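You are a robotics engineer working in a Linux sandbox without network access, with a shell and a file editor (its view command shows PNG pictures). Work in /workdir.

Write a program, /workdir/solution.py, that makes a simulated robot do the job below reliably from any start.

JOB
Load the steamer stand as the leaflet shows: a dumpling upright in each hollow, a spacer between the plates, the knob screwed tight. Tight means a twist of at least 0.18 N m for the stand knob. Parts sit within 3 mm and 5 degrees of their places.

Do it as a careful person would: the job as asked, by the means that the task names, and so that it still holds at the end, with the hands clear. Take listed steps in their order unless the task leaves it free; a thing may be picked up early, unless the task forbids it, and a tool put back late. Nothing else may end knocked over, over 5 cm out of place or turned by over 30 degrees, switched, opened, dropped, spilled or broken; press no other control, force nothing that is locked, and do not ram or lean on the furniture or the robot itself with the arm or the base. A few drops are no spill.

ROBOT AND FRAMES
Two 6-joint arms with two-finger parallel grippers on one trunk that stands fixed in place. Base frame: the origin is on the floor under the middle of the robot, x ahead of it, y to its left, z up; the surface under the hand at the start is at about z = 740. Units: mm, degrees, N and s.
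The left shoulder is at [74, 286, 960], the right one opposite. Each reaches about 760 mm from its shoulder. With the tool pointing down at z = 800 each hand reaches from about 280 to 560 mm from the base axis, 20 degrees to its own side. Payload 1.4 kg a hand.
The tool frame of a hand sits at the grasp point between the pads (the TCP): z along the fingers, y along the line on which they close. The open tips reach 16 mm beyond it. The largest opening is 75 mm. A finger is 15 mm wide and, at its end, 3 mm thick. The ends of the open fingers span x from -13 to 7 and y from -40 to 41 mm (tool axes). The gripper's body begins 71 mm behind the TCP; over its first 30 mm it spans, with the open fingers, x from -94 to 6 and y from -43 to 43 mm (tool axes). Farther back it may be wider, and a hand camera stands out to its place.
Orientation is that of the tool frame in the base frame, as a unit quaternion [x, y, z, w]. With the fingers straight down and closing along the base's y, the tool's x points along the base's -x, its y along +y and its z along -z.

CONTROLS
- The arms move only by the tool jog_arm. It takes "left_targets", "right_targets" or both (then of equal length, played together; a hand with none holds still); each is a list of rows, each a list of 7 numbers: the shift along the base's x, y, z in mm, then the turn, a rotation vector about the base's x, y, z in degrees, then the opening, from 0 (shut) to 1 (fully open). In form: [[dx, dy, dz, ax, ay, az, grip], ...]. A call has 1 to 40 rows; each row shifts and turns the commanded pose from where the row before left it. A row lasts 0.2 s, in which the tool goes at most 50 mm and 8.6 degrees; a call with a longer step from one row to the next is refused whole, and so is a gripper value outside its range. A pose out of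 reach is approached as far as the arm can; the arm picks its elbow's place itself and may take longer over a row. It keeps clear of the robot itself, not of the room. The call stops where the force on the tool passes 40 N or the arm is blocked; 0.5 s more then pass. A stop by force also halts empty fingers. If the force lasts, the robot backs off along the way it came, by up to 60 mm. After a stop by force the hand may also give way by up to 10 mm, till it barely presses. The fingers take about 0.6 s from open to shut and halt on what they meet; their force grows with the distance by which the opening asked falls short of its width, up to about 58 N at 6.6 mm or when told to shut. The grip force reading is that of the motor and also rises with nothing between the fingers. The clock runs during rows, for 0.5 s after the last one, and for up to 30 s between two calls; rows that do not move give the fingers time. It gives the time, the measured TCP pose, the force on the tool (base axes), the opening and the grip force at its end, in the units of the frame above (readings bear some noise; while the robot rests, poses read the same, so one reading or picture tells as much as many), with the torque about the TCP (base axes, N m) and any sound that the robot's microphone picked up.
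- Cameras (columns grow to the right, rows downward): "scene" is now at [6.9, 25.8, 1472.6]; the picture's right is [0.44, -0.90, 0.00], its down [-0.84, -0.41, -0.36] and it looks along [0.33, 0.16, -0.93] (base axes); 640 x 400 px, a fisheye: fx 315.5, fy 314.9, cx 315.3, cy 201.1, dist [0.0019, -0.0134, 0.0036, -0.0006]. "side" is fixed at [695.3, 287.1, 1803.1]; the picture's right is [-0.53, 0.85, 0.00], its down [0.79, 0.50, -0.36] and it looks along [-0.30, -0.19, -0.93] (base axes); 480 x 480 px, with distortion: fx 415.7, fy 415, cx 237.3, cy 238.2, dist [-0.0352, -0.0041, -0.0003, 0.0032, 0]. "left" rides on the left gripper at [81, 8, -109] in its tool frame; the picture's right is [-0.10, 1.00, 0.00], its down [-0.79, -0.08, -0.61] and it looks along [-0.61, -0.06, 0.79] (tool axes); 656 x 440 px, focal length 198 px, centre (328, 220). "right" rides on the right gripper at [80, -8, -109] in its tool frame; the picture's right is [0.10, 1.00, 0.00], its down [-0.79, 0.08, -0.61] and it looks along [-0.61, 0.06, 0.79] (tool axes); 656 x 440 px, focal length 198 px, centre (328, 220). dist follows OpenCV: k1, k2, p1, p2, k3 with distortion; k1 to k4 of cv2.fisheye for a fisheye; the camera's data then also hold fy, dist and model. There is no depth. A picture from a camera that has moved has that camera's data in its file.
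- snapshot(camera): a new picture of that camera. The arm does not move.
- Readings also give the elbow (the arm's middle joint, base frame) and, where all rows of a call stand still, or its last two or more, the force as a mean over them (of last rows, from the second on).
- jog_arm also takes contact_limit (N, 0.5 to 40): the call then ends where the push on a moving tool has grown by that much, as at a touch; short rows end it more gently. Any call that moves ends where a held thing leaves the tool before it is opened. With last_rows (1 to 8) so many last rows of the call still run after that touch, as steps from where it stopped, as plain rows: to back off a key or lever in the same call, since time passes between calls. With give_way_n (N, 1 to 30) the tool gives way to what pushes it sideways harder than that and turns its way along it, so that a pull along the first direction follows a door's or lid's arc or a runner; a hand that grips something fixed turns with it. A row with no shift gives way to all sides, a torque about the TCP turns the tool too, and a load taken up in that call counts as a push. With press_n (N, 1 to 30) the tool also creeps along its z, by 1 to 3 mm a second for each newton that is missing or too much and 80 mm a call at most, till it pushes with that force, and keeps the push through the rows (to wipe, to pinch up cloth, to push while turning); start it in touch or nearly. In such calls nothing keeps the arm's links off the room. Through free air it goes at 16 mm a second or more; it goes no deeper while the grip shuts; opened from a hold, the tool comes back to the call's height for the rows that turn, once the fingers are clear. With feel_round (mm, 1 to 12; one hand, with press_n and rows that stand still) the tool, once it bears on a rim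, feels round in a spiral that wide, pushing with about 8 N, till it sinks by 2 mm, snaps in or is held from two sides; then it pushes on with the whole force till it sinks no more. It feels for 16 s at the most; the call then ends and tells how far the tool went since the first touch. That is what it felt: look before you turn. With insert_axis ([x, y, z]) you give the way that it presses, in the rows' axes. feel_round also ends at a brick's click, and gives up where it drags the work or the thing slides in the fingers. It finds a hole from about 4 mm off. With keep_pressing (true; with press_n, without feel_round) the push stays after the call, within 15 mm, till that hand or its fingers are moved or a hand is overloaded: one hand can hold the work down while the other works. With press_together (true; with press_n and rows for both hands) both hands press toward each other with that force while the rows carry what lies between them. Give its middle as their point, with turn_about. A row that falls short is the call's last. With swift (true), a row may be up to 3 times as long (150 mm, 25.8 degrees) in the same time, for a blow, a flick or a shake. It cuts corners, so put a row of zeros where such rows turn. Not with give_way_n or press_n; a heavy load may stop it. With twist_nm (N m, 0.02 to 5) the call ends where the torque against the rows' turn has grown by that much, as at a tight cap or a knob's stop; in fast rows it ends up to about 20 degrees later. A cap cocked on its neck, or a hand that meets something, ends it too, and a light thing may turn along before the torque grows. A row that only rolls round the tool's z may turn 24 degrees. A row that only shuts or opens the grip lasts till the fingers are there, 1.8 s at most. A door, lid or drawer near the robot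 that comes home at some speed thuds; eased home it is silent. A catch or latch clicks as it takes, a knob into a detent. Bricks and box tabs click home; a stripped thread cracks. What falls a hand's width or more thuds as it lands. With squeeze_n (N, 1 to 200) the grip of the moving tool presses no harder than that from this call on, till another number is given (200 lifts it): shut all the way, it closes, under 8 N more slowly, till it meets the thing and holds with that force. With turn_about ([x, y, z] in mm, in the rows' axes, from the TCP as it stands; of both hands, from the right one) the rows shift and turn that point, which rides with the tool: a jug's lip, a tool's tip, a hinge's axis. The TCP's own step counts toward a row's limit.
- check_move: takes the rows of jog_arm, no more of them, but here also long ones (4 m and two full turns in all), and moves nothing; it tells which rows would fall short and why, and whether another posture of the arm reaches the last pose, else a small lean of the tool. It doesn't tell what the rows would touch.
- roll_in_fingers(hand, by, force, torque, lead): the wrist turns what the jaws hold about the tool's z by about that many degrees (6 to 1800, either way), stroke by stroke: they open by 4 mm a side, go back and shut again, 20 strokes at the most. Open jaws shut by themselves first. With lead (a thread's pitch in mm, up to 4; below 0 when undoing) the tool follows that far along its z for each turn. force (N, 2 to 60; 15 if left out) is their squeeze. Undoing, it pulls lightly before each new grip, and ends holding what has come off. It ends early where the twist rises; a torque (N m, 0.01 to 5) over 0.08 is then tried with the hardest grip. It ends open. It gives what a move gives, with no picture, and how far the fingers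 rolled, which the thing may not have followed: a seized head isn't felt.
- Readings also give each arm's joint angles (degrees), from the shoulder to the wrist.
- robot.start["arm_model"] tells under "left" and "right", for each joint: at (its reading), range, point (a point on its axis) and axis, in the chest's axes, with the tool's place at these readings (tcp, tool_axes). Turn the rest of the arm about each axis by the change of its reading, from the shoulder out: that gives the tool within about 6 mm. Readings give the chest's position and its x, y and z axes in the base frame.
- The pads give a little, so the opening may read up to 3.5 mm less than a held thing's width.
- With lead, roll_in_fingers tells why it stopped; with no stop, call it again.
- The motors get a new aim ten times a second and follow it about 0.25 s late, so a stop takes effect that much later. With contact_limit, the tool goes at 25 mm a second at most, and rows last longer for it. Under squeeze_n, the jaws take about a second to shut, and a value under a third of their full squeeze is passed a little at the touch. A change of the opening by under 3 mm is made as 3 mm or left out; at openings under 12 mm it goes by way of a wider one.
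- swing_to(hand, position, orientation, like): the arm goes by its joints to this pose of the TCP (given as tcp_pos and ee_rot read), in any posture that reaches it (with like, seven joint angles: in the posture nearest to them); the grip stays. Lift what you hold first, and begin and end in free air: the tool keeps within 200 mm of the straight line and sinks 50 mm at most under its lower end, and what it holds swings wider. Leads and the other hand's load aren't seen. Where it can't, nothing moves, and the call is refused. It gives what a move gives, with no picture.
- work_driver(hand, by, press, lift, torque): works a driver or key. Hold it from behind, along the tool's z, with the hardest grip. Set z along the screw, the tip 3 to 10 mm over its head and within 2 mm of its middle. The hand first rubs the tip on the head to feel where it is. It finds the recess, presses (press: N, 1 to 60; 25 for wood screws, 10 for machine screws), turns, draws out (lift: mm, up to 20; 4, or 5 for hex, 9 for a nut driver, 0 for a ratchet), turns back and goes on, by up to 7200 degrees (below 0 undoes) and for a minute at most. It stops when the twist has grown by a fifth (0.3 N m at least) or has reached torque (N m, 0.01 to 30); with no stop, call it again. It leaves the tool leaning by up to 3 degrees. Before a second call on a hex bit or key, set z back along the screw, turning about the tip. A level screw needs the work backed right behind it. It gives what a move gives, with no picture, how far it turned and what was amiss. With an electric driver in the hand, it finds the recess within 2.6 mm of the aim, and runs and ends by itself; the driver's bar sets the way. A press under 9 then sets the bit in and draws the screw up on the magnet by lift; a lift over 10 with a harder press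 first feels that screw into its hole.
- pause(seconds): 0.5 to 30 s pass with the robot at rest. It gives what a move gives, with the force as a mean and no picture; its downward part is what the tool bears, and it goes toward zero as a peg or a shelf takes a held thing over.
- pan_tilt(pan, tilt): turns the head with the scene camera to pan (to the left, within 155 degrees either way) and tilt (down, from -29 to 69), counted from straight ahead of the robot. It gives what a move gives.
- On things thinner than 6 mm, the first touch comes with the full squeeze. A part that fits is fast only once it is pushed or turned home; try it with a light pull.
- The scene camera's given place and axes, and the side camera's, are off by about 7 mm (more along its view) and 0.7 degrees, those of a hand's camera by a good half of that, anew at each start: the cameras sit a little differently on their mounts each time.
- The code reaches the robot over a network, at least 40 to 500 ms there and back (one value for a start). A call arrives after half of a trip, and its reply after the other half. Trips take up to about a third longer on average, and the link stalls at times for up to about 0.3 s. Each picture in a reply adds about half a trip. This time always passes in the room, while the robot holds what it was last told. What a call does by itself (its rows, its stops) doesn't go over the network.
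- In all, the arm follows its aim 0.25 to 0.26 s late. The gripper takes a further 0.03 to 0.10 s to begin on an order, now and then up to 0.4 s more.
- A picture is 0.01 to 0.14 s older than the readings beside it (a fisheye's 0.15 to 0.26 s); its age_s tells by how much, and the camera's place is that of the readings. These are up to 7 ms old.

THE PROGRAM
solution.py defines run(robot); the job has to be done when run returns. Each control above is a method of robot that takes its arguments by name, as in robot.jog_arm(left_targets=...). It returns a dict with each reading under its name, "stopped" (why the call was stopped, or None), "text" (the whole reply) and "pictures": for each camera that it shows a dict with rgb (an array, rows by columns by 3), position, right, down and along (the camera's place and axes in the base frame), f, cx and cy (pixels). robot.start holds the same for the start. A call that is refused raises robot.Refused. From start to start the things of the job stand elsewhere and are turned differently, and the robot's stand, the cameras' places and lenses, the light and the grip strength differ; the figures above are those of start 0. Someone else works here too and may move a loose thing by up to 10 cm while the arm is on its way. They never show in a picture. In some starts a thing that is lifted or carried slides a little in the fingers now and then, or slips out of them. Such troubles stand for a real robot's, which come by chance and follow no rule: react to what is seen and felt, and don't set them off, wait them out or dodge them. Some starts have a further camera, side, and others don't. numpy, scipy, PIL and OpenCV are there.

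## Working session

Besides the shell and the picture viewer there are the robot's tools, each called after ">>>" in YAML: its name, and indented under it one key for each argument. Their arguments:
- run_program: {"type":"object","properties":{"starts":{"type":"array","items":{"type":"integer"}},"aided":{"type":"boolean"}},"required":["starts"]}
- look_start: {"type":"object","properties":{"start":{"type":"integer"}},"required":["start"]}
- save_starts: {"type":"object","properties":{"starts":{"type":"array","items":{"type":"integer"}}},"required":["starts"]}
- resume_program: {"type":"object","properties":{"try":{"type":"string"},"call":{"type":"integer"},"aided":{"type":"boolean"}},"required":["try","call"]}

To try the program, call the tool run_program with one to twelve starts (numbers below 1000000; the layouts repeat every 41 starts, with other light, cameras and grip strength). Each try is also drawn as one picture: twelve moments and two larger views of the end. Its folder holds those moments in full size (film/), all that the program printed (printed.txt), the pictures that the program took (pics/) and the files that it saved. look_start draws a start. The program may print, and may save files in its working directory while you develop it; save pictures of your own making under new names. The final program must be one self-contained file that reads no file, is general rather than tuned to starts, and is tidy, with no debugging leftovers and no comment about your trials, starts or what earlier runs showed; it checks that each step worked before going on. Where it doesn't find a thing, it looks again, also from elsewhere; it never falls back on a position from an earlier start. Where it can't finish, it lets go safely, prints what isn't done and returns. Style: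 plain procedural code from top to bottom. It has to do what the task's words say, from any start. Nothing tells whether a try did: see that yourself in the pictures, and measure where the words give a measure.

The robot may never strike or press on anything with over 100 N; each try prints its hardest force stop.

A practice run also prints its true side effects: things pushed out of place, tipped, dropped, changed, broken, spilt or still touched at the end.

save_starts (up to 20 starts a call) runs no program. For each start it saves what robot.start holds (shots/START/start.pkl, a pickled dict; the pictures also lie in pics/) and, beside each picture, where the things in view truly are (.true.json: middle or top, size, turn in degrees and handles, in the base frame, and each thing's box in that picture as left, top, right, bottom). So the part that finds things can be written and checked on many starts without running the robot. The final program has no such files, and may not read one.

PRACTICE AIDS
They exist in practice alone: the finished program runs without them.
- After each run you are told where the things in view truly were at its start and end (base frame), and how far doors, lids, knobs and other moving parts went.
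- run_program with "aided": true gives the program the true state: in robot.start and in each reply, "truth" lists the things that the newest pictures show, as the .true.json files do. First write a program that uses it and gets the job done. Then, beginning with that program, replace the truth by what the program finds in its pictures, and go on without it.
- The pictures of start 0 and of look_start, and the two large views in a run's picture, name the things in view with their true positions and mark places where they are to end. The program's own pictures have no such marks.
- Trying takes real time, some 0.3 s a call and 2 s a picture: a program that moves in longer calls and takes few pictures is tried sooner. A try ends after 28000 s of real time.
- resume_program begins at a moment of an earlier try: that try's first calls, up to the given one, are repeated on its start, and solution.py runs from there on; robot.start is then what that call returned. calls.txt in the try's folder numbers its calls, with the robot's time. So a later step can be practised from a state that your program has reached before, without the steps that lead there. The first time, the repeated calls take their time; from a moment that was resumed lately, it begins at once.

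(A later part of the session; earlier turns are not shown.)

```bash
cd /workdir && cat src/p4_things.py
```

```text
# ---------------------------------------------------------------- shapes

# Every part is round. Its outline is given as (radius, height above its base).
PROFILES = {
    "stand": [(62, 2.6), (13.5, 15), (12, 22)],
    "rod": [(4, 0), (4, 168)],
    "plate": [(63, 0), (76, 11), (84, 11), (84, 12.2), (12, 12.2), (12, 28)],
    "spacer": [(11, 0), (11, 23), (10, 24)],
    "knob": [(11, 0), (11, 9), (14.7, 13), (14.7, 29), (12, 32)],
    "dumpling": [(12, 0), (15.8, 2.5), (18.2, 6.5), (19.2, 11.5), (18.8, 16), (16.8, 21.5), (12.8, 27), (7.5, 32), (3.2, 36), (1.5, 39)]}
HEIGHT = {kind: profile[-1][1] for kind, profile in PROFILES.items()}
RADIUS = {kind: max(r for r, _ in profile) for kind, profile in PROFILES.items()}
WAIST = {"stand": 2.6, "plate": 12.2, "spacer": 12.0, "knob": 21.0, "dumpling": 11.5}  # where each is widest
FALLEN = {"spacer": [90], "knob": [84, 180], "dumpling": [128]}  # the leans at which the small parts can lie
DECK = 12.2
HOLLOWS = 50 * toward(45 + 90.0 * np.arange(4)) + 3 * UP
STEAM_HOLES = np.array([r * toward(90.0 * k + angle) + DECK * UP for k in range(4)
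                        for r, angle in [(58, 0), (66, -5), (66, 5), (75, -9), (75, 0), (75, 9)]])
PLEATS, PLEATED, PLEAT_ANGLES = 11, 0.33, np.arange(66) * 360 / 66
PLEAT_POINTS = np.array([np.interp(z, *np.array(PROFILES["dumpling"]).T[::-1]) * toward(PLEAT_ANGLES) + z * UP for z in np.arange(9, 36, 2.5)])
COUNT = {"stand": 1, "plate": 3, "spacer": 2, "knob": 1, "dumpling": 12}
NEAR = 45.0  # distances beyond this are of no interest


def surface_points(kind, around):
    return np.array([r * toward(a) + z * UP for r, z in PROFILES[kind] for a in np.arange(around) * 360 / around])


def distance_table(kind):
    """Signed distance to a part's surface by radius and height, in half millimetres."""
    half = np.array(PROFILES[kind], np.float32)
    polygon = np.vstack([half, half[::-1] * np.float32([-1, 1])])
    return np.array([[-cv2.pointPolygonTest(polygon, (r, z), True) for z in np.arange(-NEAR, HEIGHT[kind] + NEAR, 0.5)]
                     for r in np.arange(0, RADIUS[kind] + NEAR, 0.5)])


CLOUDS = {kind: surface_points(kind, 72) for kind in PROFILES}
DISTANCES = {kind: distance_table(kind) for kind in PROFILES}


def new_thing(kind, place, axes=None):
    """A part; it is done once it is in its place, and sure once it is known which way up it is."""
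    return Record(kind=kind, place=np.array(place, float), axes=np.eye(3) if axes is None else axes,
                  done=False, sure=False, tilt=None)


def on_thing(thing, points):
    return thing.place + points @ thing.axes.T


def surface_distance(thing, points):
    local = (points - thing.place) @ thing.axes
    return map_coordinates(DISTANCES[thing.kind], [2 * length(local[..., :2]), 2 * (local[..., 2] + NEAR)], order=1, mode="nearest")


def lean_of(thing):
    return np.degrees(np.arccos(np.clip(thing.axes[2, 2], -1, 1)))


def waist_of(thing):
    return on_thing(thing, WAIST[thing.kind] * UP)


def support_height(kind, places):
    """The level that a part rests on at these places: the table, the tray's leaf or, if it is small, a plate."""
    level = TABLE + 4.0 * (plan_value(W.room_on_leaf, places) > 0)
    for plate in W.things:
        if plate.kind == "plate" and kind in FALLEN:
            off = length((places[..., None, :] - on_thing(plate, HOLLOWS))[..., :2]).min(-1)
            over = length((places - plate.place)[..., :2]) < RADIUS["plate"]
            level = np.maximum(level, over * (plate.place[2] + np.interp(off, [7, 22], [HOLLOWS[0, 2], DECK])))
    return level


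def resting(kind, place, axes=np.eye(3)):
    """A part with these axes that touches down with its waist over a place."""
    height = support_height(kind, place) - (CLOUDS[kind] @ axes[2]).min() * (axes[2, 2] < 1)
    return new_thing(kind, at_height(place - WAIST[kind] * axes[:, 2], height), axes)


def with_rod(things):
    return things + [new_thing("rod", thing.place, thing.axes) for thing in things if thing.kind == "stand"]


def hand_blocks(side, width):
    """The gripper as convex blocks in the tool's axes, each the corners of a lower and an upper rectangle."""
    def rectangle(x0, x1, y0, y1, z):
        return [(x0, y0, z), (x1, y0, z), (x1, y1, z), (x0, y1, z)]
    gap, lens = width / 2, 8 * side
    blocks = [[rectangle(-8, 7, s * gap, s * (gap + 3), 16), rectangle(-13, 7, s * gap, s * (gap + 6.5), 0)] for s in (1, -1)]
    blocks += [[rectangle(-13, 7, s * gap, s * (gap + 6.5), 0), rectangle(-66, 7, s * (gap + 2), s * (gap + 24), -62)] for s in (1, -1)]
    boxes = [(-94, 7, -gap - 24, gap + 24, -63, -72), (-94, 6, -43, 43, -72, -101), (-72, -16, -28, 28, -101, -200),
             (-16, 78, lens - 9, lens + 9, -118, -130), (75, 100, lens - 13, lens + 13, -108, -134)]
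    return np.array(blocks + [[rectangle(*box[:4], box[4]), rectangle(*box[:4], box[5])] for box in boxes], float)


# ---------------------------------------------------------------- seeing the parts

def ramp(value, zero, one):
    return np.clip((value - zero) / (one - zero), 0, 1)


def classify(view):
    """Grade each pixel as pale (steel, dough), brass, dark or leaf, with the table's red as the standard."""
    table = table_mask(view) > 0
    standard = np.median(view.rgb[table], 0) if table.sum() > 2000 else np.float32([110, 62, 53])
    red, green, blue = np.moveaxis(cv2.GaussianBlur(view.rgb, (0, 0), 0.5) * np.float32([110, 62, 53]) / standard + 0.5, -1, 0)
    dark = ramp(np.maximum(red, green), 78, 36)
    leaf = ramp(red / green, 0.98, 0.74) * ramp(blue / green, 0.85, 0.7)
    pale = ramp(green / red, 0.66, 0.88) * (1 - leaf)
    brass = ramp(blue / green, 0.72, 0.4) * ramp(red / green, 1.0, 1.15)
    view.grades = {"leaf": leaf, "spacer": brass, "knob": np.maximum(dark, pale * ramp(green, 110, 80)),
                   "plate": pale, "stand": pale, "dumpling": pale * (1 - dark),
                   "table": 1 - np.maximum.reduce([pale, brass, dark, leaf])}


def paint(mask, view, points, border):
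    hull = cv2.convexHull(np.clip(np.round(project(view, points)), -5000, 5000).astype(np.int32))
    cv2.fillConvexPoly(mask, hull, 0)
    cv2.polylines(mask, [hull], True, 0, 2 * border + 1)


def in_sight(view, others):
    """1 where a pixel shows neither the gripper nor one of these things."""
    mask = np.ones(view.rgb.shape[:2], np.float32)
    if view.camera in HANDS:
        place, axes = view.tool
        for block in hand_blocks(W.arms[view.camera].side, view.width)[:7]:
            paint(mask, view, place + block.reshape(-1, 3) @ axes.T, 2)
    for other in with_rod(others):
        points = on_thing(other, CLOUDS[other.kind][::3])
        if ((points - view.place) @ view.axes[:, 2]).min() > 15:
            paint(mask, view, points, 1)
    return mask


def outline(view, thing, count=80):
    """Points of a thing that make its silhouette, and the outward normals there in the picture."""
    cloud = on_thing(thing, CLOUDS[thing.kind])
    pixels = project(view, cloud)
    loop = cv2.convexHull(pixels.astype(np.float32), returnPoints=False).ravel()
    steps = pixels[np.roll(loop, -1)] - pixels[loop]
    run = np.r_[0, np.cumsum(length(steps))]
    at = np.interp((np.arange(count) + 0.5) / count * run[-1], run, np.arange(len(run)))
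    edge = np.minimum(at.astype(int), len(loop) - 1)
    points = cloud[loop][edge] + (at - edge)[:, None] * (cloud[np.roll(loop, -1)] - cloud[loop])[edge]
    real = surface_distance(thing, points) < 0.5
    return points[real], (unit(steps)[edge] @ np.array([[0, -1], [1, 0]]))[real]


def moved(thing, change, pivot):
    """A thing shifted (first three numbers) and turned about a pivot (last three)."""
    rotation = turn(change[3:])
    return new_thing(thing.kind, pivot + change[:3] + rotation @ (thing.place - pivot), rotation @ thing.axes)


def pixel_slopes(view, points, freedom, pivot):
    """How the pixels of points move with each freedom, a row of shift and turn."""
    motion = freedom[:, None, :3] + np.cross(np.radians(freedom[:, None, 3:]), points - pivot)
    return np.moveaxis(project(view, points + 0.01 * motion) - project(view, points), 0, -1) * 100


def fit_outline(view, thing, freedom, others=(), pivot=None):
    """Move a thing till its silhouette fits. Returns it, the share of the outline in sight, and the share of that which fits."""
    pivot = thing.place if pivot is None else pivot
    mask, grade = in_sight(view, list(others)), view.grades[thing.kind].astype(np.float32)
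    scale = view.focal[0] / length(thing.place - view.place)
    amounts = np.zeros(len(freedom))
    for reach in (12, 6, 3, 1.5, 1.5):
        points, normals = outline(view, moved(thing, amounts @ freedom, pivot))
        span = int(2 * min(reach, 0.7 * RADIUS[thing.kind]) * scale) + 7
        along = np.arange(-span, span + 1) / 2
        lines = project(view, points)[:, None] + along[:, None] * normals[:, None]
        values, clear = sample(grade, lines, 0), sample(mask, lines, 0) > 0.9
        sums = np.pad(np.cumsum(values, 1), ((0, 0), (1, 0))) / 5
        inside, outside = sums[:, 5:-5] - sums[:, :-10], sums[:, 10:] - sums[:, 5:-5]
        usable = np.lib.stride_tricks.sliding_window_view(clear, 10, axis=1).all(-1)
        where = along[4:-5] + 0.25
        best = np.argmax((inside - outside) * usable - 0.15 * abs(where) / along[-1], 1)[:, None]
        contrast = np.take_along_axis((inside - outside) * usable, best, 1)[:, 0]
        miss = where[best[:, 0]] + 2.5 * (np.take_along_axis(inside + outside, best, 1)[:, 0] - 1).clip(-0.3, 0.3)
        slope = np.einsum("nk,nkf->nf", normals, pixel_slopes(view, points, freedom, pivot))
        start, left = amounts, miss
        for tolerance in (reach * scale, 0.5 * reach * scale, 0.3 * reach * scale + 0.3):
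            weight = ramp(contrast, 0.3, 0.55) / (1 + (left / tolerance) ** 2)
            amounts = np.linalg.solve(slope.T * weight @ slope + np.eye(len(freedom)), slope.T * weight @ (miss + slope @ start))
            left = miss - slope @ (amounts - start)
    seen = usable[:, len(where) // 2]
    fits = seen & (contrast > 0.35) & (abs(left) < 0.8 + 0.9 * scale)
    found = moved(thing, amounts @ freedom, pivot)
    found.misfit = (np.where(fits, abs(left) / (0.8 + 0.9 * scale), 1) @ seen + 1) / (seen.sum() + 1)
    return found, seen.mean(), fits.sum() / max(seen.sum(), 1)


def fit_holes(view, plate, freedom, others=(), search=6.0, yaws=np.arange(-45, 45, 1.0)):
    """Move a plate till its steam holes fit. Returns it and the number of holes that do."""
    grey = cv2.GaussianBlur(np.log(view.rgb.mean(2) + 8), (0, 0), 0.5)
    size = 2 * int(2.6 * view.focal[0] / length(plate.place - view.place)) + 3
    spots = cv2.morphologyEx(grey, cv2.MORPH_BLACKHAT, np.ones((size, size))) * in_sight(view, list(others))
    flat = sample(spots, project(view, on_thing(plate, level_grid((0, 0), 100, 1.0, DECK))), 0)
    flat = np.minimum(flat, 0.6)
    flat = cv2.GaussianBlur(flat, (0, 0), 1.2) - cv2.GaussianBlur(flat, (0, 0), 3.0)
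    shifts = (square(search, 1.0) + [100, 100, 0])[:, None]
    scores = np.array([sample(flat, shifts + STEAM_HOLES @ about(2, yaw).T, 0).sum(1) for yaw in yaws])
    yaw, shift = np.unravel_index(np.argmax(scores), scores.shape)
    found = new_thing("plate", on_thing(plate, shifts[shift, 0] - [100, 100, 0]), plate.axes @ about(2, yaws[yaw]))
    pivot, amounts = on_thing(found, 20 * UP), np.zeros(len(freedom))
    patch = square(4, 0.5)[length(square(4, 0.5)) <= 4]
    for tolerance in (2.0, 1.0, 0.4, 0.3):
        now = moved(found, amounts @ freedom, pivot)
        points = on_thing(now, STEAM_HOLES)
        pixels = project(view, points[:, None] + patch @ now.axes.T)
        values = sample(spots, pixels, 0)
        peak = values.max(1)
        core = np.maximum(values - 0.4 * peak[:, None], 0) + 1e-9
        miss = (core[..., None] * pixels).sum(1) / core.sum(1)[:, None] - project(view, points)
        round_spot = (peak > 0.15) & ((core > 1e-6).mean(1) < 0.5)
        weight = round_spot / (1 + (length(miss) / tolerance) ** 2) ** 2 / 0.04
        slope = pixel_slopes(view, points, freedom, pivot)
        amounts = np.linalg.solve(np.einsum("n,nki,nkj->ij", weight, slope, slope) + np.eye(len(freedom)),
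                                  np.einsum("n,nki,nk->i", weight, slope, miss + slope @ amounts))
    return moved(found, amounts @ freedom, pivot), int((round_spot & (length(miss) < 0.5)).sum())


def fit_pleats(view, dumpling, shifts, others=(), squash=np.eye(3)):
    """Shift a dumpling till its pleats fit. Returns it and their score, which passes PLEATED where they do."""
    scale = view.focal[0] / length(dumpling.place - view.place)
    grey, mask = np.log(view.rgb.mean(2) + 8), in_sight(view, list(others))
    creases = (cv2.GaussianBlur(grey, (0, 0), 1.6 * scale) - cv2.GaussianBlur(grey, (0, 0), max(0.45 * scale, 0.5))).clip(-0.04, 0.04)
    points = dumpling.place + PLEAT_POINTS @ (squash @ dumpling.axes).T
    normals = unit(np.cross(np.gradient(points, axis=1), np.gradient(points, axis=0)))
    facing = ramp((normals * unit(view.place - points)).sum(-1), 0.2, 0.5)
    facing[0, 0] += 1e-6
    waves = np.exp(1j * PLEATS * np.radians(PLEAT_ANGLES + 0 * facing))[facing > 0]
    pixels = project(view, points[facing > 0] + shifts[:, None])
    weight, values = facing[facing > 0] * sample(mask, pixels, 0), sample(creases, pixels, 0)
    values -= ((values * weight).sum(1) / (weight.sum(1) + 1e-6))[:, None]
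    first, second = (values * weight) @ waves, (values * weight) @ waves ** 2
    strength = abs(first) + (second * np.conj(unit(first[:, None])[:, 0]) ** 2).real
    scores = strength / np.sqrt(((values ** 2 + 1e-5) * weight).sum(1) * max(facing.sum(), 150) + 1e-9)
    peak = np.maximum(scores - 0.85 * scores.max(), 1e-9) * (length(shifts - shifts[np.argmax(scores)]) < 2.5)
    return new_thing("dumpling", dumpling.place + peak @ shifts / peak.sum(), dumpling.axes), scores.max()


def square(half, step=0.75):
    """Level shifts in all directions."""
    return level_grid((0, 0), half, step, 0).reshape(-1, 3)


SINKING = 30 * np.eye(6)[2:3]
SLIDING = 30 * np.eye(6)[:2]
SLIDING_AND_SPINNING = np.diag([30, 30, 0.3, 0.1, 0.1, 30])


def resting_axes(kind, step):
    """The ways in which a small part can rest: upright, or fallen toward bearings a step apart."""
    return [np.eye(3)] + [about(2, way) @ about(1, lean) for lean in FALLEN[kind]
                          for way in range(0, 180 if kind == "spacer" else 360, step if lean < 180 else 360)]


def identify(view, kind, place, others):
    """The resting pose in which a small part best fits the picture near a place; None if none does."""
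    options = []
    for axes in resting_axes(kind, 12):
        guess = resting(kind, place, axes)
        found, seen, fits = fit_outline(view, guess, SLIDING, others)
        good = seen > 0.4 and fits > 0.6 and length(found.place - guess.place) < 15
        if kind == "dumpling":
            found, score = fit_pleats(view, found if good else guess, square(4.5), others)
            options.append((score - PLEATED - 0.04 * (axes[2, 2] < 1), found))
        elif good:
            options.append((0.5 - found.misfit + 0.03 * (axes[2, 2] == 1), found))
    merit, found = max(options, key=lambda option: option[0], default=(0, None))
    note("identify", kind, ['%.2f %d %d' % (m, lean_of(t), bearing(t.axes[:, 2])) for m, t in sorted(options, key=lambda o: -o[0])[:4]], options and '%.2f' % options[0][0])
    return found if merit > 0 else None


def scan_for_dumpling(view, plate, others):
    """A dumpling anywhere on a plate, where only its pleats set it off from the steel; or None."""
    places = plate.place + square(76, 2.0)[length(square(76, 2.0)) < 76]
    shifts = places - places[0]
    shifts[:, 2] = support_height("dumpling", places) - support_height("dumpling", places[0])
    found, score = max((fit_pleats(view, resting("dumpling", places[0], axes), shifts, others)
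                        for axes in resting_axes("dumpling", 24)), key=lambda option: option[1])
    note("scan %.2f" % score, found.place, lean_of(found))
    return identify(view, "dumpling", waist_of(found), others) if score > 0.8 * PLEATED else None


def find_shapes(view, kind, middle, half, others=(), level=TABLE):
    """Things of a kind's colour and size within a square of a level, the best fitting first."""
    radius = RADIUS[kind]
    grid = level_grid(middle, half + 2 * radius, radius / 7, level + min(0.5 * HEIGHT[kind], 0.8 * radius))
    pixels = project(view, grid)
    flat, clear = sample(view.grades[kind].astype(np.float32), pixels, 0), sample(in_sight(view, list(others)), pixels, 0)
    away = length(level_grid((0, 0), 12, 1, 0)) / 7
    disc, ring = (cv2.filter2D(flat * clear, -1, np.float32(k)) / (cv2.filter2D(clear, -1, np.float32(k)) + 0.1 * k.sum())
                  for k in (away < 0.8, (away > 1.25) & (away < 1.7)))
    score = disc - ring
    peaks = (score == cv2.dilate(score, np.ones((11, 11)))) & (score > 0.3)
    found = []
    for value, spot in sorted(zip(score[peaks], grid[peaks]), key=lambda pair: -pair[0])[:40]:
        guess = resting(kind, spot) if level == TABLE else new_thing(kind, at_height(spot, level))
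        thing, seen, fits = fit_outline(view, guess, SLIDING, others)
        thing, seen, fits = fit_outline(view, thing, SLIDING, others) if fits > 0.3 else (thing, seen, fits)
        if seen > 0.4 and fits > 0.5 and all(length(thing.place - other.place) > radius for _, other in found):
            found.append((fits * (1 + seen) + value / 4, thing))
    return [thing for _, thing in sorted(found, key=lambda pair: -pair[0])]


# ---------------------------------------------------------------- the layout, from the head camera

PLAN = level_grid((450, 100), 900, 4.0, TABLE)  # the cells of the maps of the table


def plan_value(cells, points):
    index = np.clip(np.rint((points[..., :2] - PLAN[0, 0, :2]) / 4).astype(int), 0, len(PLAN) - 1)
    return cells[index[..., 1], index[..., 0]]


def distance_from(cells):
    return 4 * cv2.distanceTransform(np.uint8(~cells), cv2.DIST_L2, 5) - 2


def largest_patch(cells):
    _, labels, stats, _ = cv2.connectedComponentsWithStats(np.uint8(cells))
    return labels == 1 + np.argmax(stats[1:, cv2.CC_STAT_AREA]) if len(stats) > 1 else cells


def filled(polygon):
    corners = np.rint((polygon.reshape(-1, 2) - PLAN[0, 0, :2]) / 4).astype(np.int32)
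    return cv2.fillConvexPoly(np.zeros(PLAN.shape[:2], np.uint8), corners, 1) > 0


def head_view(pan=10, tilt=55):
    W.robot.pan_tilt(pan=pan, tilt=tilt)
    W.robot.pause(seconds=0.5)
    view = new_view("scene")
    locate_view(view, 60)
    classify(view)
    return view


def map_fixtures(view):
    """Map the table's extent, the tray and whatever else stands in the way."""
    pixels = project(view, PLAN)
    bare, leaf, pale = (sample(view.grades[name].astype(np.float32), pixels, 0) > 0.5 for name in ("table", "leaf", "plate"))
    table = filled(cv2.convexHull(np.float32(PLAN[largest_patch(cv2.erode(np.uint8(bare), np.ones((3, 3))))][:, :2])))
    leaf = largest_patch(sample(view.grades["leaf"].astype(np.float32), project(view, PLAN + 4 * UP), 0) * table > 0.5)
    if leaf.sum() < 1000:
        raise Trouble("the tray is not in sight")
    middle, size, angle = cv2.minAreaRect(np.float32(PLAN[leaf][:, :2]))
    leaf, tray = (filled(cv2.boxPoints((middle, np.add(size, rim), angle))) for rim in (0, 30))
    unknown = cv2.morphologyEx(np.uint8(table & pale & ~tray), cv2.MORPH_CLOSE, np.ones((5, 5))) > 0
    leaflet = largest_patch(unknown)
    leaflet = filled(cv2.convexHull(np.float32(PLAN[leaflet][:, :2]))) if leaflet.sum() > 2200 else leaflet & False
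    crossbar = (PLAN[..., 0] < 166) & (abs(PLAN[..., 1]) < 430)
    shoulders = np.minimum(*(length((PLAN - arm.foot)[..., :2]) for arm in W.arms.values())) < 65
    W.walls = [(distance_from(tray & ~leaf), 0, TABLE + 13), (distance_from(leaflet), 0, TABLE + 240),
               (distance_from(crossbar), 805, 882), (distance_from(shoulders), 805, 1010)]
    W.on_table = table
    W.room_on_table = np.minimum(distance_from(~table) - 10, distance_from(tray | leaflet))
    W.room_on_leaf = distance_from(~leaf)
```

```bash
cd /workdir && cat src/p5_plan.py
```

```text
# ---------------------------------------------------------------- keeping clear

def hand_points(arm, width):
    """Points on the gripper's surface, about a centimetre apart, in the tool's axes."""
    points = []
    for corners in hand_blocks(arm.side, width):
        sizes = [length(corners[1, 1] - corners[1, 0]), length(corners[1, 3] - corners[1, 0]), length(corners[1, 0] - corners[0, 0])]
        shares = np.stack(np.meshgrid(*(np.linspace(0, 1, int(size / 11) + 2) for size in sizes)), -1).reshape(-1, 3)
        u, v, w = shares[(abs(shares - 0.5) == 0.5).any(1)].T[..., None]
        lower, upper = (c[0] + u * (c[1] - c[0]) + v * (c[3] - c[0]) for c in corners)
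        points.append(lower + w * (upper - lower))
    return np.vstack(points)


def gaps_at(points, solids, floor):
    """Distances of points from these solids and the fixtures; the table and the plates count only where floor is set."""
    gaps = np.where(floor, np.minimum(points[..., 2] - TABLE, NEAR), NEAR)
    for distances, bottom, top in W.walls:
        off = abs(points[..., 2] - (bottom + top) / 2) - (top - bottom) / 2
        near = off < NEAR
        gaps[near] = np.minimum(gaps[near], np.maximum(plan_value(distances, points[near]), off[near]))
    for solid in with_rod(solids):
        half = RADIUS[solid.kind] + NEAR + HEIGHT[solid.kind] * length(solid.axes[:2, 2])
        near = (points[..., 2] < solid.place[2] + HEIGHT[solid.kind] + NEAR) & (floor | (solid.kind != "plate"))
        near[near] = (abs(points[near][:, :2] - solid.place[:2]) < half).all(1)
        gaps[near] = np.minimum(gaps[near], surface_distance(solid, points[near]) - 1)
    return gaps


def clearance(arm, places, axes, width, solids, load=None, close=False):
    """For each pose, the joints' spare angle and the least gap to anything. In close work the fingertips may touch down."""
    q = motor_angles(arm, places, axes)
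    spare, gaps = spare_angle(arm, q), np.zeros(len(places))
    good = spare > 0
    if good.any():
        body = hand_points(arm, width)
        if load:
            body = np.vstack([body, on_thing(load, surface_points(load.kind, 8 + int(RADIUS[load.kind] / 2)))])
        points = places[good, None] + body @ axes[good].transpose(0, 2, 1)
        gaps[good] = gaps_at(points, solids, np.broadcast_to(~(close & (body[:, 2] > -2)), points.shape[:2])).min(1)
        elbow, pitch, wrist = forward(arm, q[good] + arm.errors[0])[2]
        links = np.stack([elbow, (elbow + pitch) / 2, (elbow + 3 * pitch) / 4, pitch, wrist, 1.4 * wrist - 0.4 * pitch], 1)
        room = gaps_at(links[:, 1:] - 25 * UP, solids, np.ones((good.sum(), 5), bool)).min(1)
        gaps[good] = np.minimum(gaps[good], np.where(room < NEAR - 1, room - 20, NEAR))
    return spare, gaps


def obstacles(but=None):
    held = [arm.load.thing for arm in W.arms.values() if arm.load]
    return [thing for thing in W.things if thing is not but and all(thing is not other for other in held)]


# ---------------------------------------------------------------- finding a way

def as_node(arm, place, axes):
    """A pose as bearing and distance from the arm's foot, height, heading counted from that bearing, and tilt."""
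    way, heading = bearing(place - arm.foot), bearing(axes[:, 1]) - 90
    tilt = np.degrees(np.arctan2(axes[:, 2] @ toward(heading), -axes[2, 2]))
    return np.array([way, length((place - arm.foot)[:2]), place[2], wrap(heading - way), tilt])


def node_poses(arm, nodes):
    places = arm.foot * [1, 1, 0] + nodes[:, 1:2] * toward(nodes[:, 0]) + nodes[:, 2:3] * UP
    return places, attitude(nodes[:, 0] + nodes[:, 3], nodes[:, 4])


def find_way(arm, start, goal, margin):
    """A short chain of nodes that keeps a margin (less near its ends), with the gaps along it; or None."""
    scale, solids = np.array([7, 1, 1, 1.8, 2.5]), obstacles()

    def measure(nodes):
        return clearance(arm, *node_poses(arm, nodes), max(arm.opening, arm.width), solids, arm.load)

    ends = np.array([start, goal])
    end_spare, end_gaps = measure(ends)

    def check(nodes):
        spare, gaps = measure(nodes)
        away = length((nodes[:, None] - ends) * scale)
        return (spare > min(2, end_spare.min() - 0.5)) & (gaps > np.minimum(margin, (end_gaps - 3 + 0.2 * away).min(1))), gaps

    low, high = ends.min(0), ends.max(0)
    scattered = W.random.uniform(np.minimum(low - [20, 0, 0, 25, 0], [999, 290, 999, 0, 99]),
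                                 np.maximum(high + [20, 0, 0, 25, 0], [-999, 420, 1040, 0, -99]), (110, 5))
    beside = [end + [way, out, up, 0, 0] for end in ends for up in (25, 70, 130) for way, out in [(0, 0), (0, -60), (0, -130), (9, 0), (-9, 0)]]
    nodes = np.vstack([beside, scattered])
    nodes = np.vstack([ends, nodes[check(nodes)[0]]])
    costs, known = length((nodes[:, None] - nodes) * scale) + 25, {}
    for _ in range(250):
        total, before = dijkstra(costs, indices=0, return_predecessors=True)
        if not np.isfinite(total[1]):
            return None
        chain = [1]
        while chain[0]:
            chain.insert(0, before[chain[0]])
        for a, b in zip(chain, chain[1:]):
            if (a, b) not in known:
                line = np.linspace(nodes[a], nodes[b], int(costs[a, b] / 11))[1:]
                good, gaps = check(line)
                known[a, b] = line, gaps
                if not good.all():
                    costs[a, b] = costs[b, a] = 0
                    break
        else:
            return [np.concatenate(part) for part in zip(*(known[edge] for edge in zip(chain, chain[1:])))]
    return None


def travel(arm, place, axes):
    """Go to a pose round everything, slowly where there is little room."""
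    now = tool_pose(arm)
    start, goal = as_node(arm, *now), as_node(arm, place, axes)
    for margin in (26, 26, 16, 9):
        way = find_way(arm, start, goal, margin)
        if way is not None:
            break
    else:
        raise NoWay(f"no way for the {arm.name} arm to {np.round(place)}")
    nodes, gaps = way
    places, level = node_poses(arm, nodes)
    rolls = turn_of(np.array([now[1], axes]) @ node_poses(arm, np.array([start, goal]))[1].transpose(0, 2, 1))
    share = np.arange(1, len(nodes) + 1)[:, None] / len(nodes)
    pace = np.clip(minimum_filter1d(gaps, 5) / 40, 0.25, 1.0)
    follow(arm, through(arm, places, turn((1 - share) * rolls[0] + share * rolls[1]) @ level), pace)


def parked(arm):
    return abs(arm.q - PARKED).max() < 4


def park(arm):
    if not parked(arm):
        travel(arm, *true_pose(arm, PARKED))


def make_room_for(arm):
    for other in W.arms.values():
        if other is not arm:
            park(other)


def views_of(target):
    """Pictures of a place from one side after another, as steep as the empty hands can take them."""
    tilts, ups, backs = np.array([(tilt, up, back) for tilt in (0, 15, 30, 45) for up in (55, 95) for back in (0, 45, 90)], float).T
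    for arm in sorted(W.arms.values(), key=lambda arm: length(target - arm.foot)):
        for heading in bearing(target - arm.foot) + np.array([0, 80, -80]):
            places, axes = target + ups[:, None] * UP - backs[:, None] * toward(heading), attitude(heading, tilts)
            spare, gaps = clearance(arm, places, axes, 50, obstacles())
            good = np.flatnonzero((spare > 3) & (gaps > 14))
            if len(good) and not arm.load:
                make_room_for(arm)
                jaws(arm, 50)
                with suppress(NoWay):
                    travel(arm, places[good[0]], axes[good[0]])
                    yield look(arm)


# ---------------------------------------------------------------- choosing a hold

# How each part is held: the fingertips' height above its base, its width there, how much wider the
# jaws open, the width that they shut to and their squeeze in N, the tilts of the tool that may be
# used (the best first), and the cost of each step down that list.
HOLDS = {
    "stand": Record(tips=140, width=8, slack=28, shut=0, squeeze=30, tilts=(20, 30, 40, 48), reluctance=0.5),
    "plate": Record(tips=15.5, width=24, slack=14, shut=0, squeeze=40, tilts=(-13, -20, 0, 15, 30, 42), reluctance=0.4),
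    "spacer": Record(tips=8, width=22, slack=14, shut=0, squeeze=20, tilts=(0, -13, 15, 30, 42, 50, 54, 57, 59), reluctance=0.4),
    "knob": Record(tips=14, width=30, slack=14, shut=0, squeeze=40, tilts=(0, 8, 15, 30, 42, 50, 55, 59), reluctance=0.4),
    "dumpling": Record(tips=7, width=38, slack=12, shut=30, squeeze=4, tilts=(0, 12, -12, 24, 35, 45), reluctance=0.9)}
FINGERTIPS = np.array([[-8.0, 0, 16], [7, 0, 16]])
HEADINGS = np.arange(-180, 180, 10.0)
HOVER = 45.0


def ideal_load(kind, tilt):
    """Where an upright part sits in the tool's axes when it is taken at this tilt, with the camera off the table."""
    axes = attitude(0, tilt)
    anchor = np.array([0.5 + 6.5 * np.clip(tilt / 35, -1, 1), 0, 16])
    height = max(HOLDS[kind].tips - min((FINGERTIPS - anchor) @ axes[2]), 4.6 - ([100, 0, -108] - anchor) @ axes[2])
    return new_thing(kind, anchor - height * axes[2], axes.T)


def fallen_load(thing, heading, tilt):
    """Where a fallen part sits in the tool's axes when it is taken by its waist."""
    axes = attitude(heading, tilt).T @ thing.axes
    load = new_thing(thing.kind, [0, 0, 11] - WAIST[thing.kind] * axes[:, 2], axes)
    load.tilt = tilt
    return load


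def tilt_of(load):
    return np.degrees(np.arctan2(-load.axes[0, 2], -load.axes[2, 2]))


def pose_for(load, base, heading):
    """The tool's pose that has its load on base, for any array of headings; upright, unless the load has a set tilt."""
    level = attitude(0, tilt_of(load) if load.tilt is None else load.tilt)
    axes = about(2, heading) @ (upright(level @ load.axes[:, 2]) @ level if load.tilt is None else level)
    return base - axes @ load.place, axes


def off_the_deck(place, axes):
    """The pose, raised where the fingertips would touch a plate."""
    lowest = (place + FINGERTIPS @ axes.T)[:, 2].min()
    decks = [thing.place[2] + DECK for thing in obstacles() if thing.kind == "plate" and length((thing.place - place)[:2]) < 95]
    return place + max([deck + 2.5 - lowest for deck in decks] + [0]) * UP, axes


def heading_costs(arm, load, base, rise, slack, solids, headings=HEADINGS):
    """How awkward each heading is for going straight down onto base from so high; inf where it won't do."""
    places, axes = pose_for(load, base, headings)
    spare, gaps = np.full(len(headings), np.inf), np.full(len(headings), np.inf)
    for up in (rise, 0):
        spare = np.minimum(spare, spare_angle(arm, motor_angles(arm, places + up * UP, axes)))
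    for up in np.linspace(0, rise, int(rise / 30) + 2):
        good = (spare > 1.5) & (gaps > 3)
        if good.any():
            found = clearance(arm, places[good] + up * UP, axes[good], HOLDS[load.kind].width + slack, solids, close=True)[1]
            gaps[good] = np.minimum(gaps[good], found)
    costs = 25 / np.clip(spare, 1, 25) + 40 / np.clip(gaps, 1, 14) + abs(wrap(headings - bearing(base - arm.foot))) / 90
    return np.where((spare > 1.5) & (gaps > 3), costs, np.inf)
```

```bash
cd /workdir && cat src/p6_skills.py
```

```text
# ---------------------------------------------------------------- what is where

def in_tool(thing, tool):
    return new_thing(thing.kind, (thing.place - tool[0]) @ tool[1], tool[1].T @ thing.axes)


def in_room(load, tool):
    return new_thing(load.kind, tool[0] + tool[1] @ load.place, tool[1] @ load.axes)


def yaw_of(thing):
    return bearing(thing.axes[:, 0])


def stack(kind=None):
    """The parts that are in their places, from the bottom up."""
    return sorted((thing for thing in W.things if thing.done and kind in (None, thing.kind)), key=lambda thing: thing.place[2])


def loose(kind):
    return [thing for thing in obstacles() if thing.kind == kind and not thing.done]


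def lies_on(plate, kind, place):
    return plate.kind == "plate" and kind in FALLEN and length((plate.place - place)[:2]) < RADIUS["plate"]


def astray():
    """Loose parts that lie on a plate."""
    return [thing for thing in obstacles() if not thing.done and any(lies_on(other, thing.kind, thing.place) for other in obstacles())]


def seat():
    """Where the next part comes to rest on the rod."""
    return W.stand.place + UP * sum(HEIGHT[thing.kind] for thing in stack() if thing.kind in ("stand", "plate", "spacer"))


def rod_top():
    return W.stand.place + HEIGHT["rod"] * UP


def hollows():
    return on_thing(stack("plate")[-1], HOLLOWS)


def empty_hollows():
    return [n for n, base in enumerate(hollows()) if all(length(thing.place - base) > 10 for thing in stack("dumpling"))]


def sits_right(dumpling, within=2.6):
    return lean_of(dumpling) < 20 and length(hollows() - dumpling.place).min() < within


def held_things(view):
    arm = W.arms.get(view.camera)
    return [in_room(arm.load, view.tool)] if arm and arm.load else []


def in_the_way(view, kind, place, but=None):
    """What may hide a part at a place or blur its outline; of a plate that it lies on, only the hub."""
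    level = support_height(kind, place)
    others = [other for other in with_rod(obstacles(but)) if other.place[2] + HEIGHT[other.kind] > level]
    return [new_thing("spacer", other.place + 4 * UP) if lies_on(other, kind, place) else other for other in others] + held_things(view)


def lose(thing):
    """Forget a part that is not where it was thought to be; it will be searched for."""
    W.things.remove(thing)
    W.lost_at = thing.place


def spot(view, thing):
    """Refine where a loose thing is and which way up. Says whether the picture shows that."""
    others = in_the_way(view, thing.kind, waist_of(thing), thing)
    on_steel = thing.kind == "dumpling" and any(lies_on(other, thing.kind, thing.place) for other in obstacles())
    found, seen, fits = fit_outline(view, thing, SLIDING, others)
    good = seen > 0.3 and fits > 0.6 and not on_steel
    found, score = found if good else thing, 0
    if thing.kind == "plate" and good:
        found, score = fit_holes(view, found, SLIDING_AND_SPINNING, others)
        found, good = new_thing("plate", at_height(found.place, thing.place[2]), about(2, yaw_of(found))), score >= 8
    elif thing.kind == "dumpling":
        pleated, score = fit_pleats(view, found, square(6 if good else 9), others)
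        found, good = (pleated, True) if score > PLEATED else (found, good and thing.sure and length(found.place - thing.place) < 5)
    elif thing.kind in FALLEN:
        good = good and thing.sure
    if not good and thing.kind in FALLEN:
        found = identify(view, thing.kind, waist_of(found), others)
        good = found is not None
    note("spot", thing.kind, good, good and (found.place, found.place - thing.place, round(lean_of(found))), "%.2f %.2f %.2f" % (seen, fits, score), "doubt %.2f" % view.doubt, vs_truth(found or thing))
    if good:
        thing.place, thing.axes, thing.sure = found.place, found.axes, True
    return good


def spot_or_lose(view, thing):
    """Spot a part, from other sides if something is there that this picture does not show well. Says whether it did."""
    if spot(view, thing):
        return True
    pixels = project(view, waist_of(thing) + square(4, 2)[None])
    if thing.kind in FALLEN and sample((view.grades["table"] + view.grades["leaf"]).astype(np.float32), pixels, 0).mean() < 0.6:
        if any(spot(other, thing) for other in views_of(waist_of(thing))):
            return False
    lose(thing)
    W.mirages.append(thing)
    raise Trouble(f"the {thing.kind} is not where it was")


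def spot_stand(view, search=6.0):
    """Refine where the stand is, by its top plate once it has one. Says whether that worked."""
    before, top = W.stand.place, (stack("plate") or [W.stand])[-1]
    above = [thing for thing in stack() if thing.place[2] >= top.place[2]]
    if top is W.stand:
        found, seen, fits = fit_outline(view, top, SLIDING, obstacles(top) + held_things(view))
        good = seen > 0.45 and fits > 0.55
        found = found if length(found.place - before) > 2.5 else top
        note("stand", found.place - before, "%.2f %.2f" % (seen, fits), "doubt %.2f" % view.doubt, vs_truth(found))
    else:
        others = above[1:] + [new_thing("rod", before)] + held_things(view)
        found, holes = fit_holes(view, top, SLIDING_AND_SPINNING, others, search)
        good = holes >= 7
        note("stack", found.place - top.place, "%.1f" % (yaw_of(found) - yaw_of(top)), holes, "doubt %.2f" % view.doubt, vs_truth(found))
    if good:
        spin = about(2, yaw_of(found) - yaw_of(top))
        for thing in above:
            thing.place, thing.axes = before + spin @ (thing.place - before), spin @ thing.axes
        for thing in stack():
            thing.place = thing.place + (found.place - before) * [1, 1, 0]
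    return good


def still_holds(arm):
    if arm.load.kind == "dumpling":
        return arm.pinch > 1.2
    return -4.5 < arm.width - HOLDS[arm.load.kind].width < 3


def check_load(arm, view):
    """Measure how the part sits in the fingers, where it may have slid down."""
    load, held = arm.load, in_room(arm.load, view.tool)
    if not still_holds(arm):
        raise Trouble(f"the {load.kind} has left the fingers")
    if load.kind == "plate":
        found, holes = fit_holes(view, held, 5 * np.eye(6), yaws=np.arange(-8, 9.0))
        good = holes >= 8
        note("holes", holes)
    elif load.kind == "dumpling":
        across = view.tool[1][:, 1]
        shifts = np.array([down * UP + aside * across for down in np.arange(-15, 5, 0.5) for aside in (-1, 0, 1)])
        found, score = fit_pleats(view, held, shifts, squash=np.eye(3) - (1 - arm.width / 37) * np.outer(across, across))
        good = score > PLEATED
        note("pleats %.2f" % score)
    else:
        found, seen, fits = fit_outline(view, held, SINKING)
        good = seen > 0.15 and fits > 0.5
        note("outline %.2f %.2f" % (seen, fits))
    note("in hand", load.kind, good, found.place - held.place, turn_of(found.axes @ held.axes.T), arm.width, arm.pinch, vs_truth(held))
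    if good and (load.kind == "plate" or abs(found.place - held.place)[2] > 2):
        found = in_tool(found, view.tool)
        load.place, load.axes = found.place, found.axes
    if load.kind == "plate" and not good:
        raise Trouble("the plate has shifted in the fingers")


# ---------------------------------------------------------------- taking and putting

def hover_over(arm, thing, load, heading):
    """Go over a part and look at it. Says whether it stands as the plan took it to."""
    make_room_for(arm)
    jaws(arm, HOLDS[thing.kind].width + HOLDS[thing.kind].slack)
    place, axes = pose_for(load, thing.place, heading)
    travel(arm, place + HOVER * UP, axes)
    before = new_thing(thing.kind, thing.place, thing.axes)
    if not spot_or_lose(look(arm), thing):
        return False
    spin = wrap(yaw_of(thing) - yaw_of(before), 90) if thing.kind == "plate" else 0
    return length(thing.place - before.place) < 10 and thing.axes[:, 2] @ before.axes[:, 2] > 0.95 and abs(spin) < 4


def grip(arm, thing, load):
    """Shut the jaws on a part, which they centre between them."""
    jaws(arm, HOLDS[thing.kind].shut, HOLDS[thing.kind].squeeze)
    view = look(arm)
    arm.load = in_tool(thing, view.tool)
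    note("grip", arm.load.place - load.place, arm.width, arm.pinch)
    arm.load.place[1], arm.load.tilt, arm.load.thing = load.place[1], load.tilt, thing
    check_load(arm, view)


def take(arm, thing, load, heading):
    place, axes = off_the_deck(*pose_for(load, thing.place, heading))
    come_down(arm, place, axes, (2.5, 2.2), load.place)
    grip(arm, thing, load)
    arm.bears = WEIGHT[thing.kind]
    glide(arm, place + HOVER * UP, axes, 0.3)
    check_load(arm, look(arm))


def let_go(arm, base):
    thing, hold, held = arm.load.thing, HOLDS[arm.load.kind], in_room(arm.load, tool_pose(arm))
    thing.place, thing.axes = base, about(2, yaw_of(held))
    if arm.load.tilt is not None:
        axes = about(2, bearing(held.axes[:, 2])) @ about(1, FALLEN[thing.kind][0]) if lean_of(held) > 55 else np.eye(3)
        thing.place, thing.axes, thing.sure = resting(thing.kind, waist_of(held), axes).place, axes, False
    arm.load, arm.bears = None, 0.0
    jaws(arm, hold.width + hold.slack / 2)
    return thing


def lift_clear(arm, least=HOVER):
    """Lift the hand straight up, by the least height and on till it and its load are clear of everything."""
    place, axes = tool_pose(arm)
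    places = place + np.arange(least, 200, 10)[:, None] * UP
    spare, gaps = clearance(arm, places, np.tile(axes, (len(places), 1, 1)), max(arm.opening, arm.width), obstacles(), arm.load)
    glide(arm, places[np.argmax(np.where(spare > 0.5, np.minimum(gaps, 14), -99))], axes, 0.3)


def put_down(arm, base, heading):
    """Put the part on the table or the leaf."""
    place, axes = pose_for(arm.load, base, heading)
    travel(arm, place + HOVER * UP, axes)
    check_load(arm, look(arm))
    glide(arm, *pose_for(arm.load, base + 8 * UP, heading))
    touch_down(arm, *pose_for(arm.load, base, heading))
    thing = let_go(arm, base)
    lift_clear(arm)
    spot_or_lose(look(arm), thing)


def look_at_stand(arm, place, axes):
    """Find the stand from beside a pose over it, where the load does not hide it."""
    target = on_thing(stack("plate")[-1], STEAM_HOLES) if stack("plate") else on_thing(W.stand, CLOUDS["stand"][:72:3])
    offsets = [[way, out, 0, 0, tilt] for way in range(-32, 33, 8) for out in (0, -70, 50) for tilt in (0, 15)]
    places, attitudes = node_poses(arm, as_node(arm, place, axes) + offsets)
    spare, gaps = clearance(arm, places, attitudes, arm.width, obstacles(), arm.load)
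    options = []
    for n in np.flatnonzero((spare > 3) & (gaps > 12)):
        view = Record(**{**vars(arm.view), "tool": (places[n], attitudes[n]), "width": arm.width})
        view.place, view.axes = lens_pose(arm, arm.errors, *view.tool)
        share = sample(in_sight(view, held_things(view)), project(view, target)[None], 0).mean()
        detour = length(places[n] - place) + length(places[n] - tool_pose(arm)[0])
        options.append((0.5 * detour + 3 * offsets[n][4] - 700 * min(share, 0.85), n))
    for _, n in sorted(options)[:10:3]:
        with suppress(NoWay):
            travel(arm, places[n], attitudes[n])
            view = look(arm)
            if arm.load:
                check_load(arm, view)
            if spot_stand(view):
                return
    W.stand_lost, W.lost_at = True, W.stand.place
    raise Trouble("the stand is not where it was")


def onto_rod(arm, heading):
    """Lower the held part over the rod's end."""
    def pose(up):
        return pose_for(arm.load, rod_top() + up * UP, heading)

    look_at_stand(arm, *pose(22))
    travel(arm, *pose(22))
    check_load(arm, look(arm))
    come_down(arm, *pose(5), (1.2, 4), arm.load.place)
    glide(arm, *pose(-11), 0.1, False)
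    view = look(arm)
    check_load(arm, view)
    depth = rod_top()[2] - in_room(arm.load, view.tool).place[2]
    note("entered %.1f" % depth, miss_of(arm, *pose(-11)), arm.force)
    if depth < 3.5:
        raise Trouble(f"the {arm.load.kind} has missed the rod")


def thread_on(arm, heading, yaw=None):
    """Lower a spacer, or a plate with its hollows turned to yaw, down the rod."""
    onto_rod(arm, heading)
    base = seat()
    if yaw is not None:
        heading += wrap(yaw - yaw_of(in_room(arm.load, pose_for(arm.load, base, heading))), 90)
    glide(arm, *pose_for(arm.load, base + 6 * UP, heading), 0.25, False)
    touch_down(arm, *pose_for(arm.load, base, heading))
    let_go(arm, base).done = True
    leave_rod(arm)


def leave_rod(arm):
    lift_clear(arm, max(HOVER, rod_top()[2] + 20 - tool_pose(arm)[0][2]))
    if not spot_stand(look(arm)):
        look_at_stand(arm, *tool_pose(arm))


def nest(arm, number, heading):
    """Set a dumpling into a hollow of the top plate."""
    def pose(up):
        return off_the_deck(*pose_for(arm.load, hollows()[number] + up * UP, heading))

    travel(arm, *pose(HOVER))
    view = look(arm)
    check_load(arm, view)
    if not spot_stand(view):
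        look_at_stand(arm, *pose(HOVER + 40))
        travel(arm, *pose(HOVER))
    come_down(arm, *pose(2.0), (1.4, 1.8), arm.load.place)
    dumpling = let_go(arm, hollows()[number])
    lift_clear(arm)
    view = look(arm)
    spot_stand(view)
    dumpling.place, dumpling.sure = hollows()[number], False
    spot_or_lose(view, dumpling)
    note("NESTED", dumpling.place - hollows()[number], vs_truth(dumpling))
    dumpling.done = sits_right(dumpling)
    if not dumpling.done:
        raise Trouble("the dumpling does not sit right in its hollow")


# ---------------------------------------------------------------- screwing

PITCH, THREAD_LENGTH, TIGHT = 1.25, 7.0, 0.38  # the twist read for tight leaves room for the joints' friction


def stroke_range(arm, load):
    """The first and last heading of the longest clockwise stroke that the arm can give the knob."""
    headings = bearing(W.stand.place - arm.foot) + np.arange(120, -121, -5.0)
    solids = [thing for thing in obstacles() if thing.kind != "knob"]
    spare = spare_angle(arm, motor_angles(arm, *pose_for(load, seat(), headings)))
    good = (spare > 5) & np.isfinite(heading_costs(arm, load, seat(), 30, HOLDS["knob"].slack, solids, headings))
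    runs = [run[good[run]] for run in np.split(np.arange(len(good)), np.flatnonzero(np.diff(good)) + 1)]
    run = max(runs, key=len)
    return (headings[run[0]], headings[run[-1]]) if len(run) else (0.0, 0.0)


def stroke(arm, first, last):
    """Turn the gripped knob, in ever smaller steps as it nears its seat. Says whether it is tight.

    The hand presses down meanwhile: only its friction on the table keeps the stand from turning along.
    """
    heading, twist = first, 0.0
    base = in_room(arm.load, tool_pose(arm)).place
    arm.bears = -2.2 if W.turned else -1.0
    while heading > last and twist < TIGHT:
        step = min(12 if twist > 0.13 else 28 if W.turned > 1500 else 80, heading - last)
        heading, W.turned = heading - step, W.turned + step
        glide(arm, *pose_for(arm.load, at_height(W.stand.place, base[2]), heading), 1.2 if step > 30 else 0.7, False)
        twist = arm.torque[2]
        note("turn %d" % W.turned, in_room(arm.load, tool_pose(arm)).place - seat(), arm.force, arm.torque)
    arm.bears = 0.0
    glide(arm, *pose_for(arm.load, at_height(W.stand.place, base[2]), heading + 10 * twist), 0.7, False)
    return twist >= TIGHT


def screw_tight(arm, load):
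    """Screw the knob down, stroke by stroke."""
    knob, (first, last) = stack("knob")[0], stroke_range(arm, load)

    def base():
        return seat() + max(THREAD_LENGTH - PITCH * W.turned / 360, 0) * UP

    while W.turned < 3600:
        if not arm.load:
            spot_stand(look(arm))
            glide(arm, *pose_for(load, base() + 2 * UP, first))
            knob.place = base()
            grip(arm, knob, load)
        tight = stroke(arm, first + wrap(bearing(tool_pose(arm)[1][:, 1]) - 90 - first), last)
        let_go(arm, base())
        jaws(arm, HOLDS["knob"].width + HOLDS["knob"].slack)
        if tight:
            break
        headings = np.linspace(last, first - 8, 60)
        follow(arm, through(arm, *pose_for(load, base() + 2 * UP, headings)), 1.4)
    lift_clear(arm, 20)
    view = look(arm)
    spot_stand(view)
    found, seen, fits = fit_outline(view, new_thing("knob", seat()), SINKING)
    note("KNOB", found.place - seat(), "%.2f %.2f" % (seen, fits), W.turned, vs_truth(found))
    if not tight:
        raise Trouble("the knob turns without getting tight")
    if fits > 0.5 and found.place[2] > seat()[2] + 3.5:
        raise Trouble("the knob jams above the top plate")
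    W.tight = True
```

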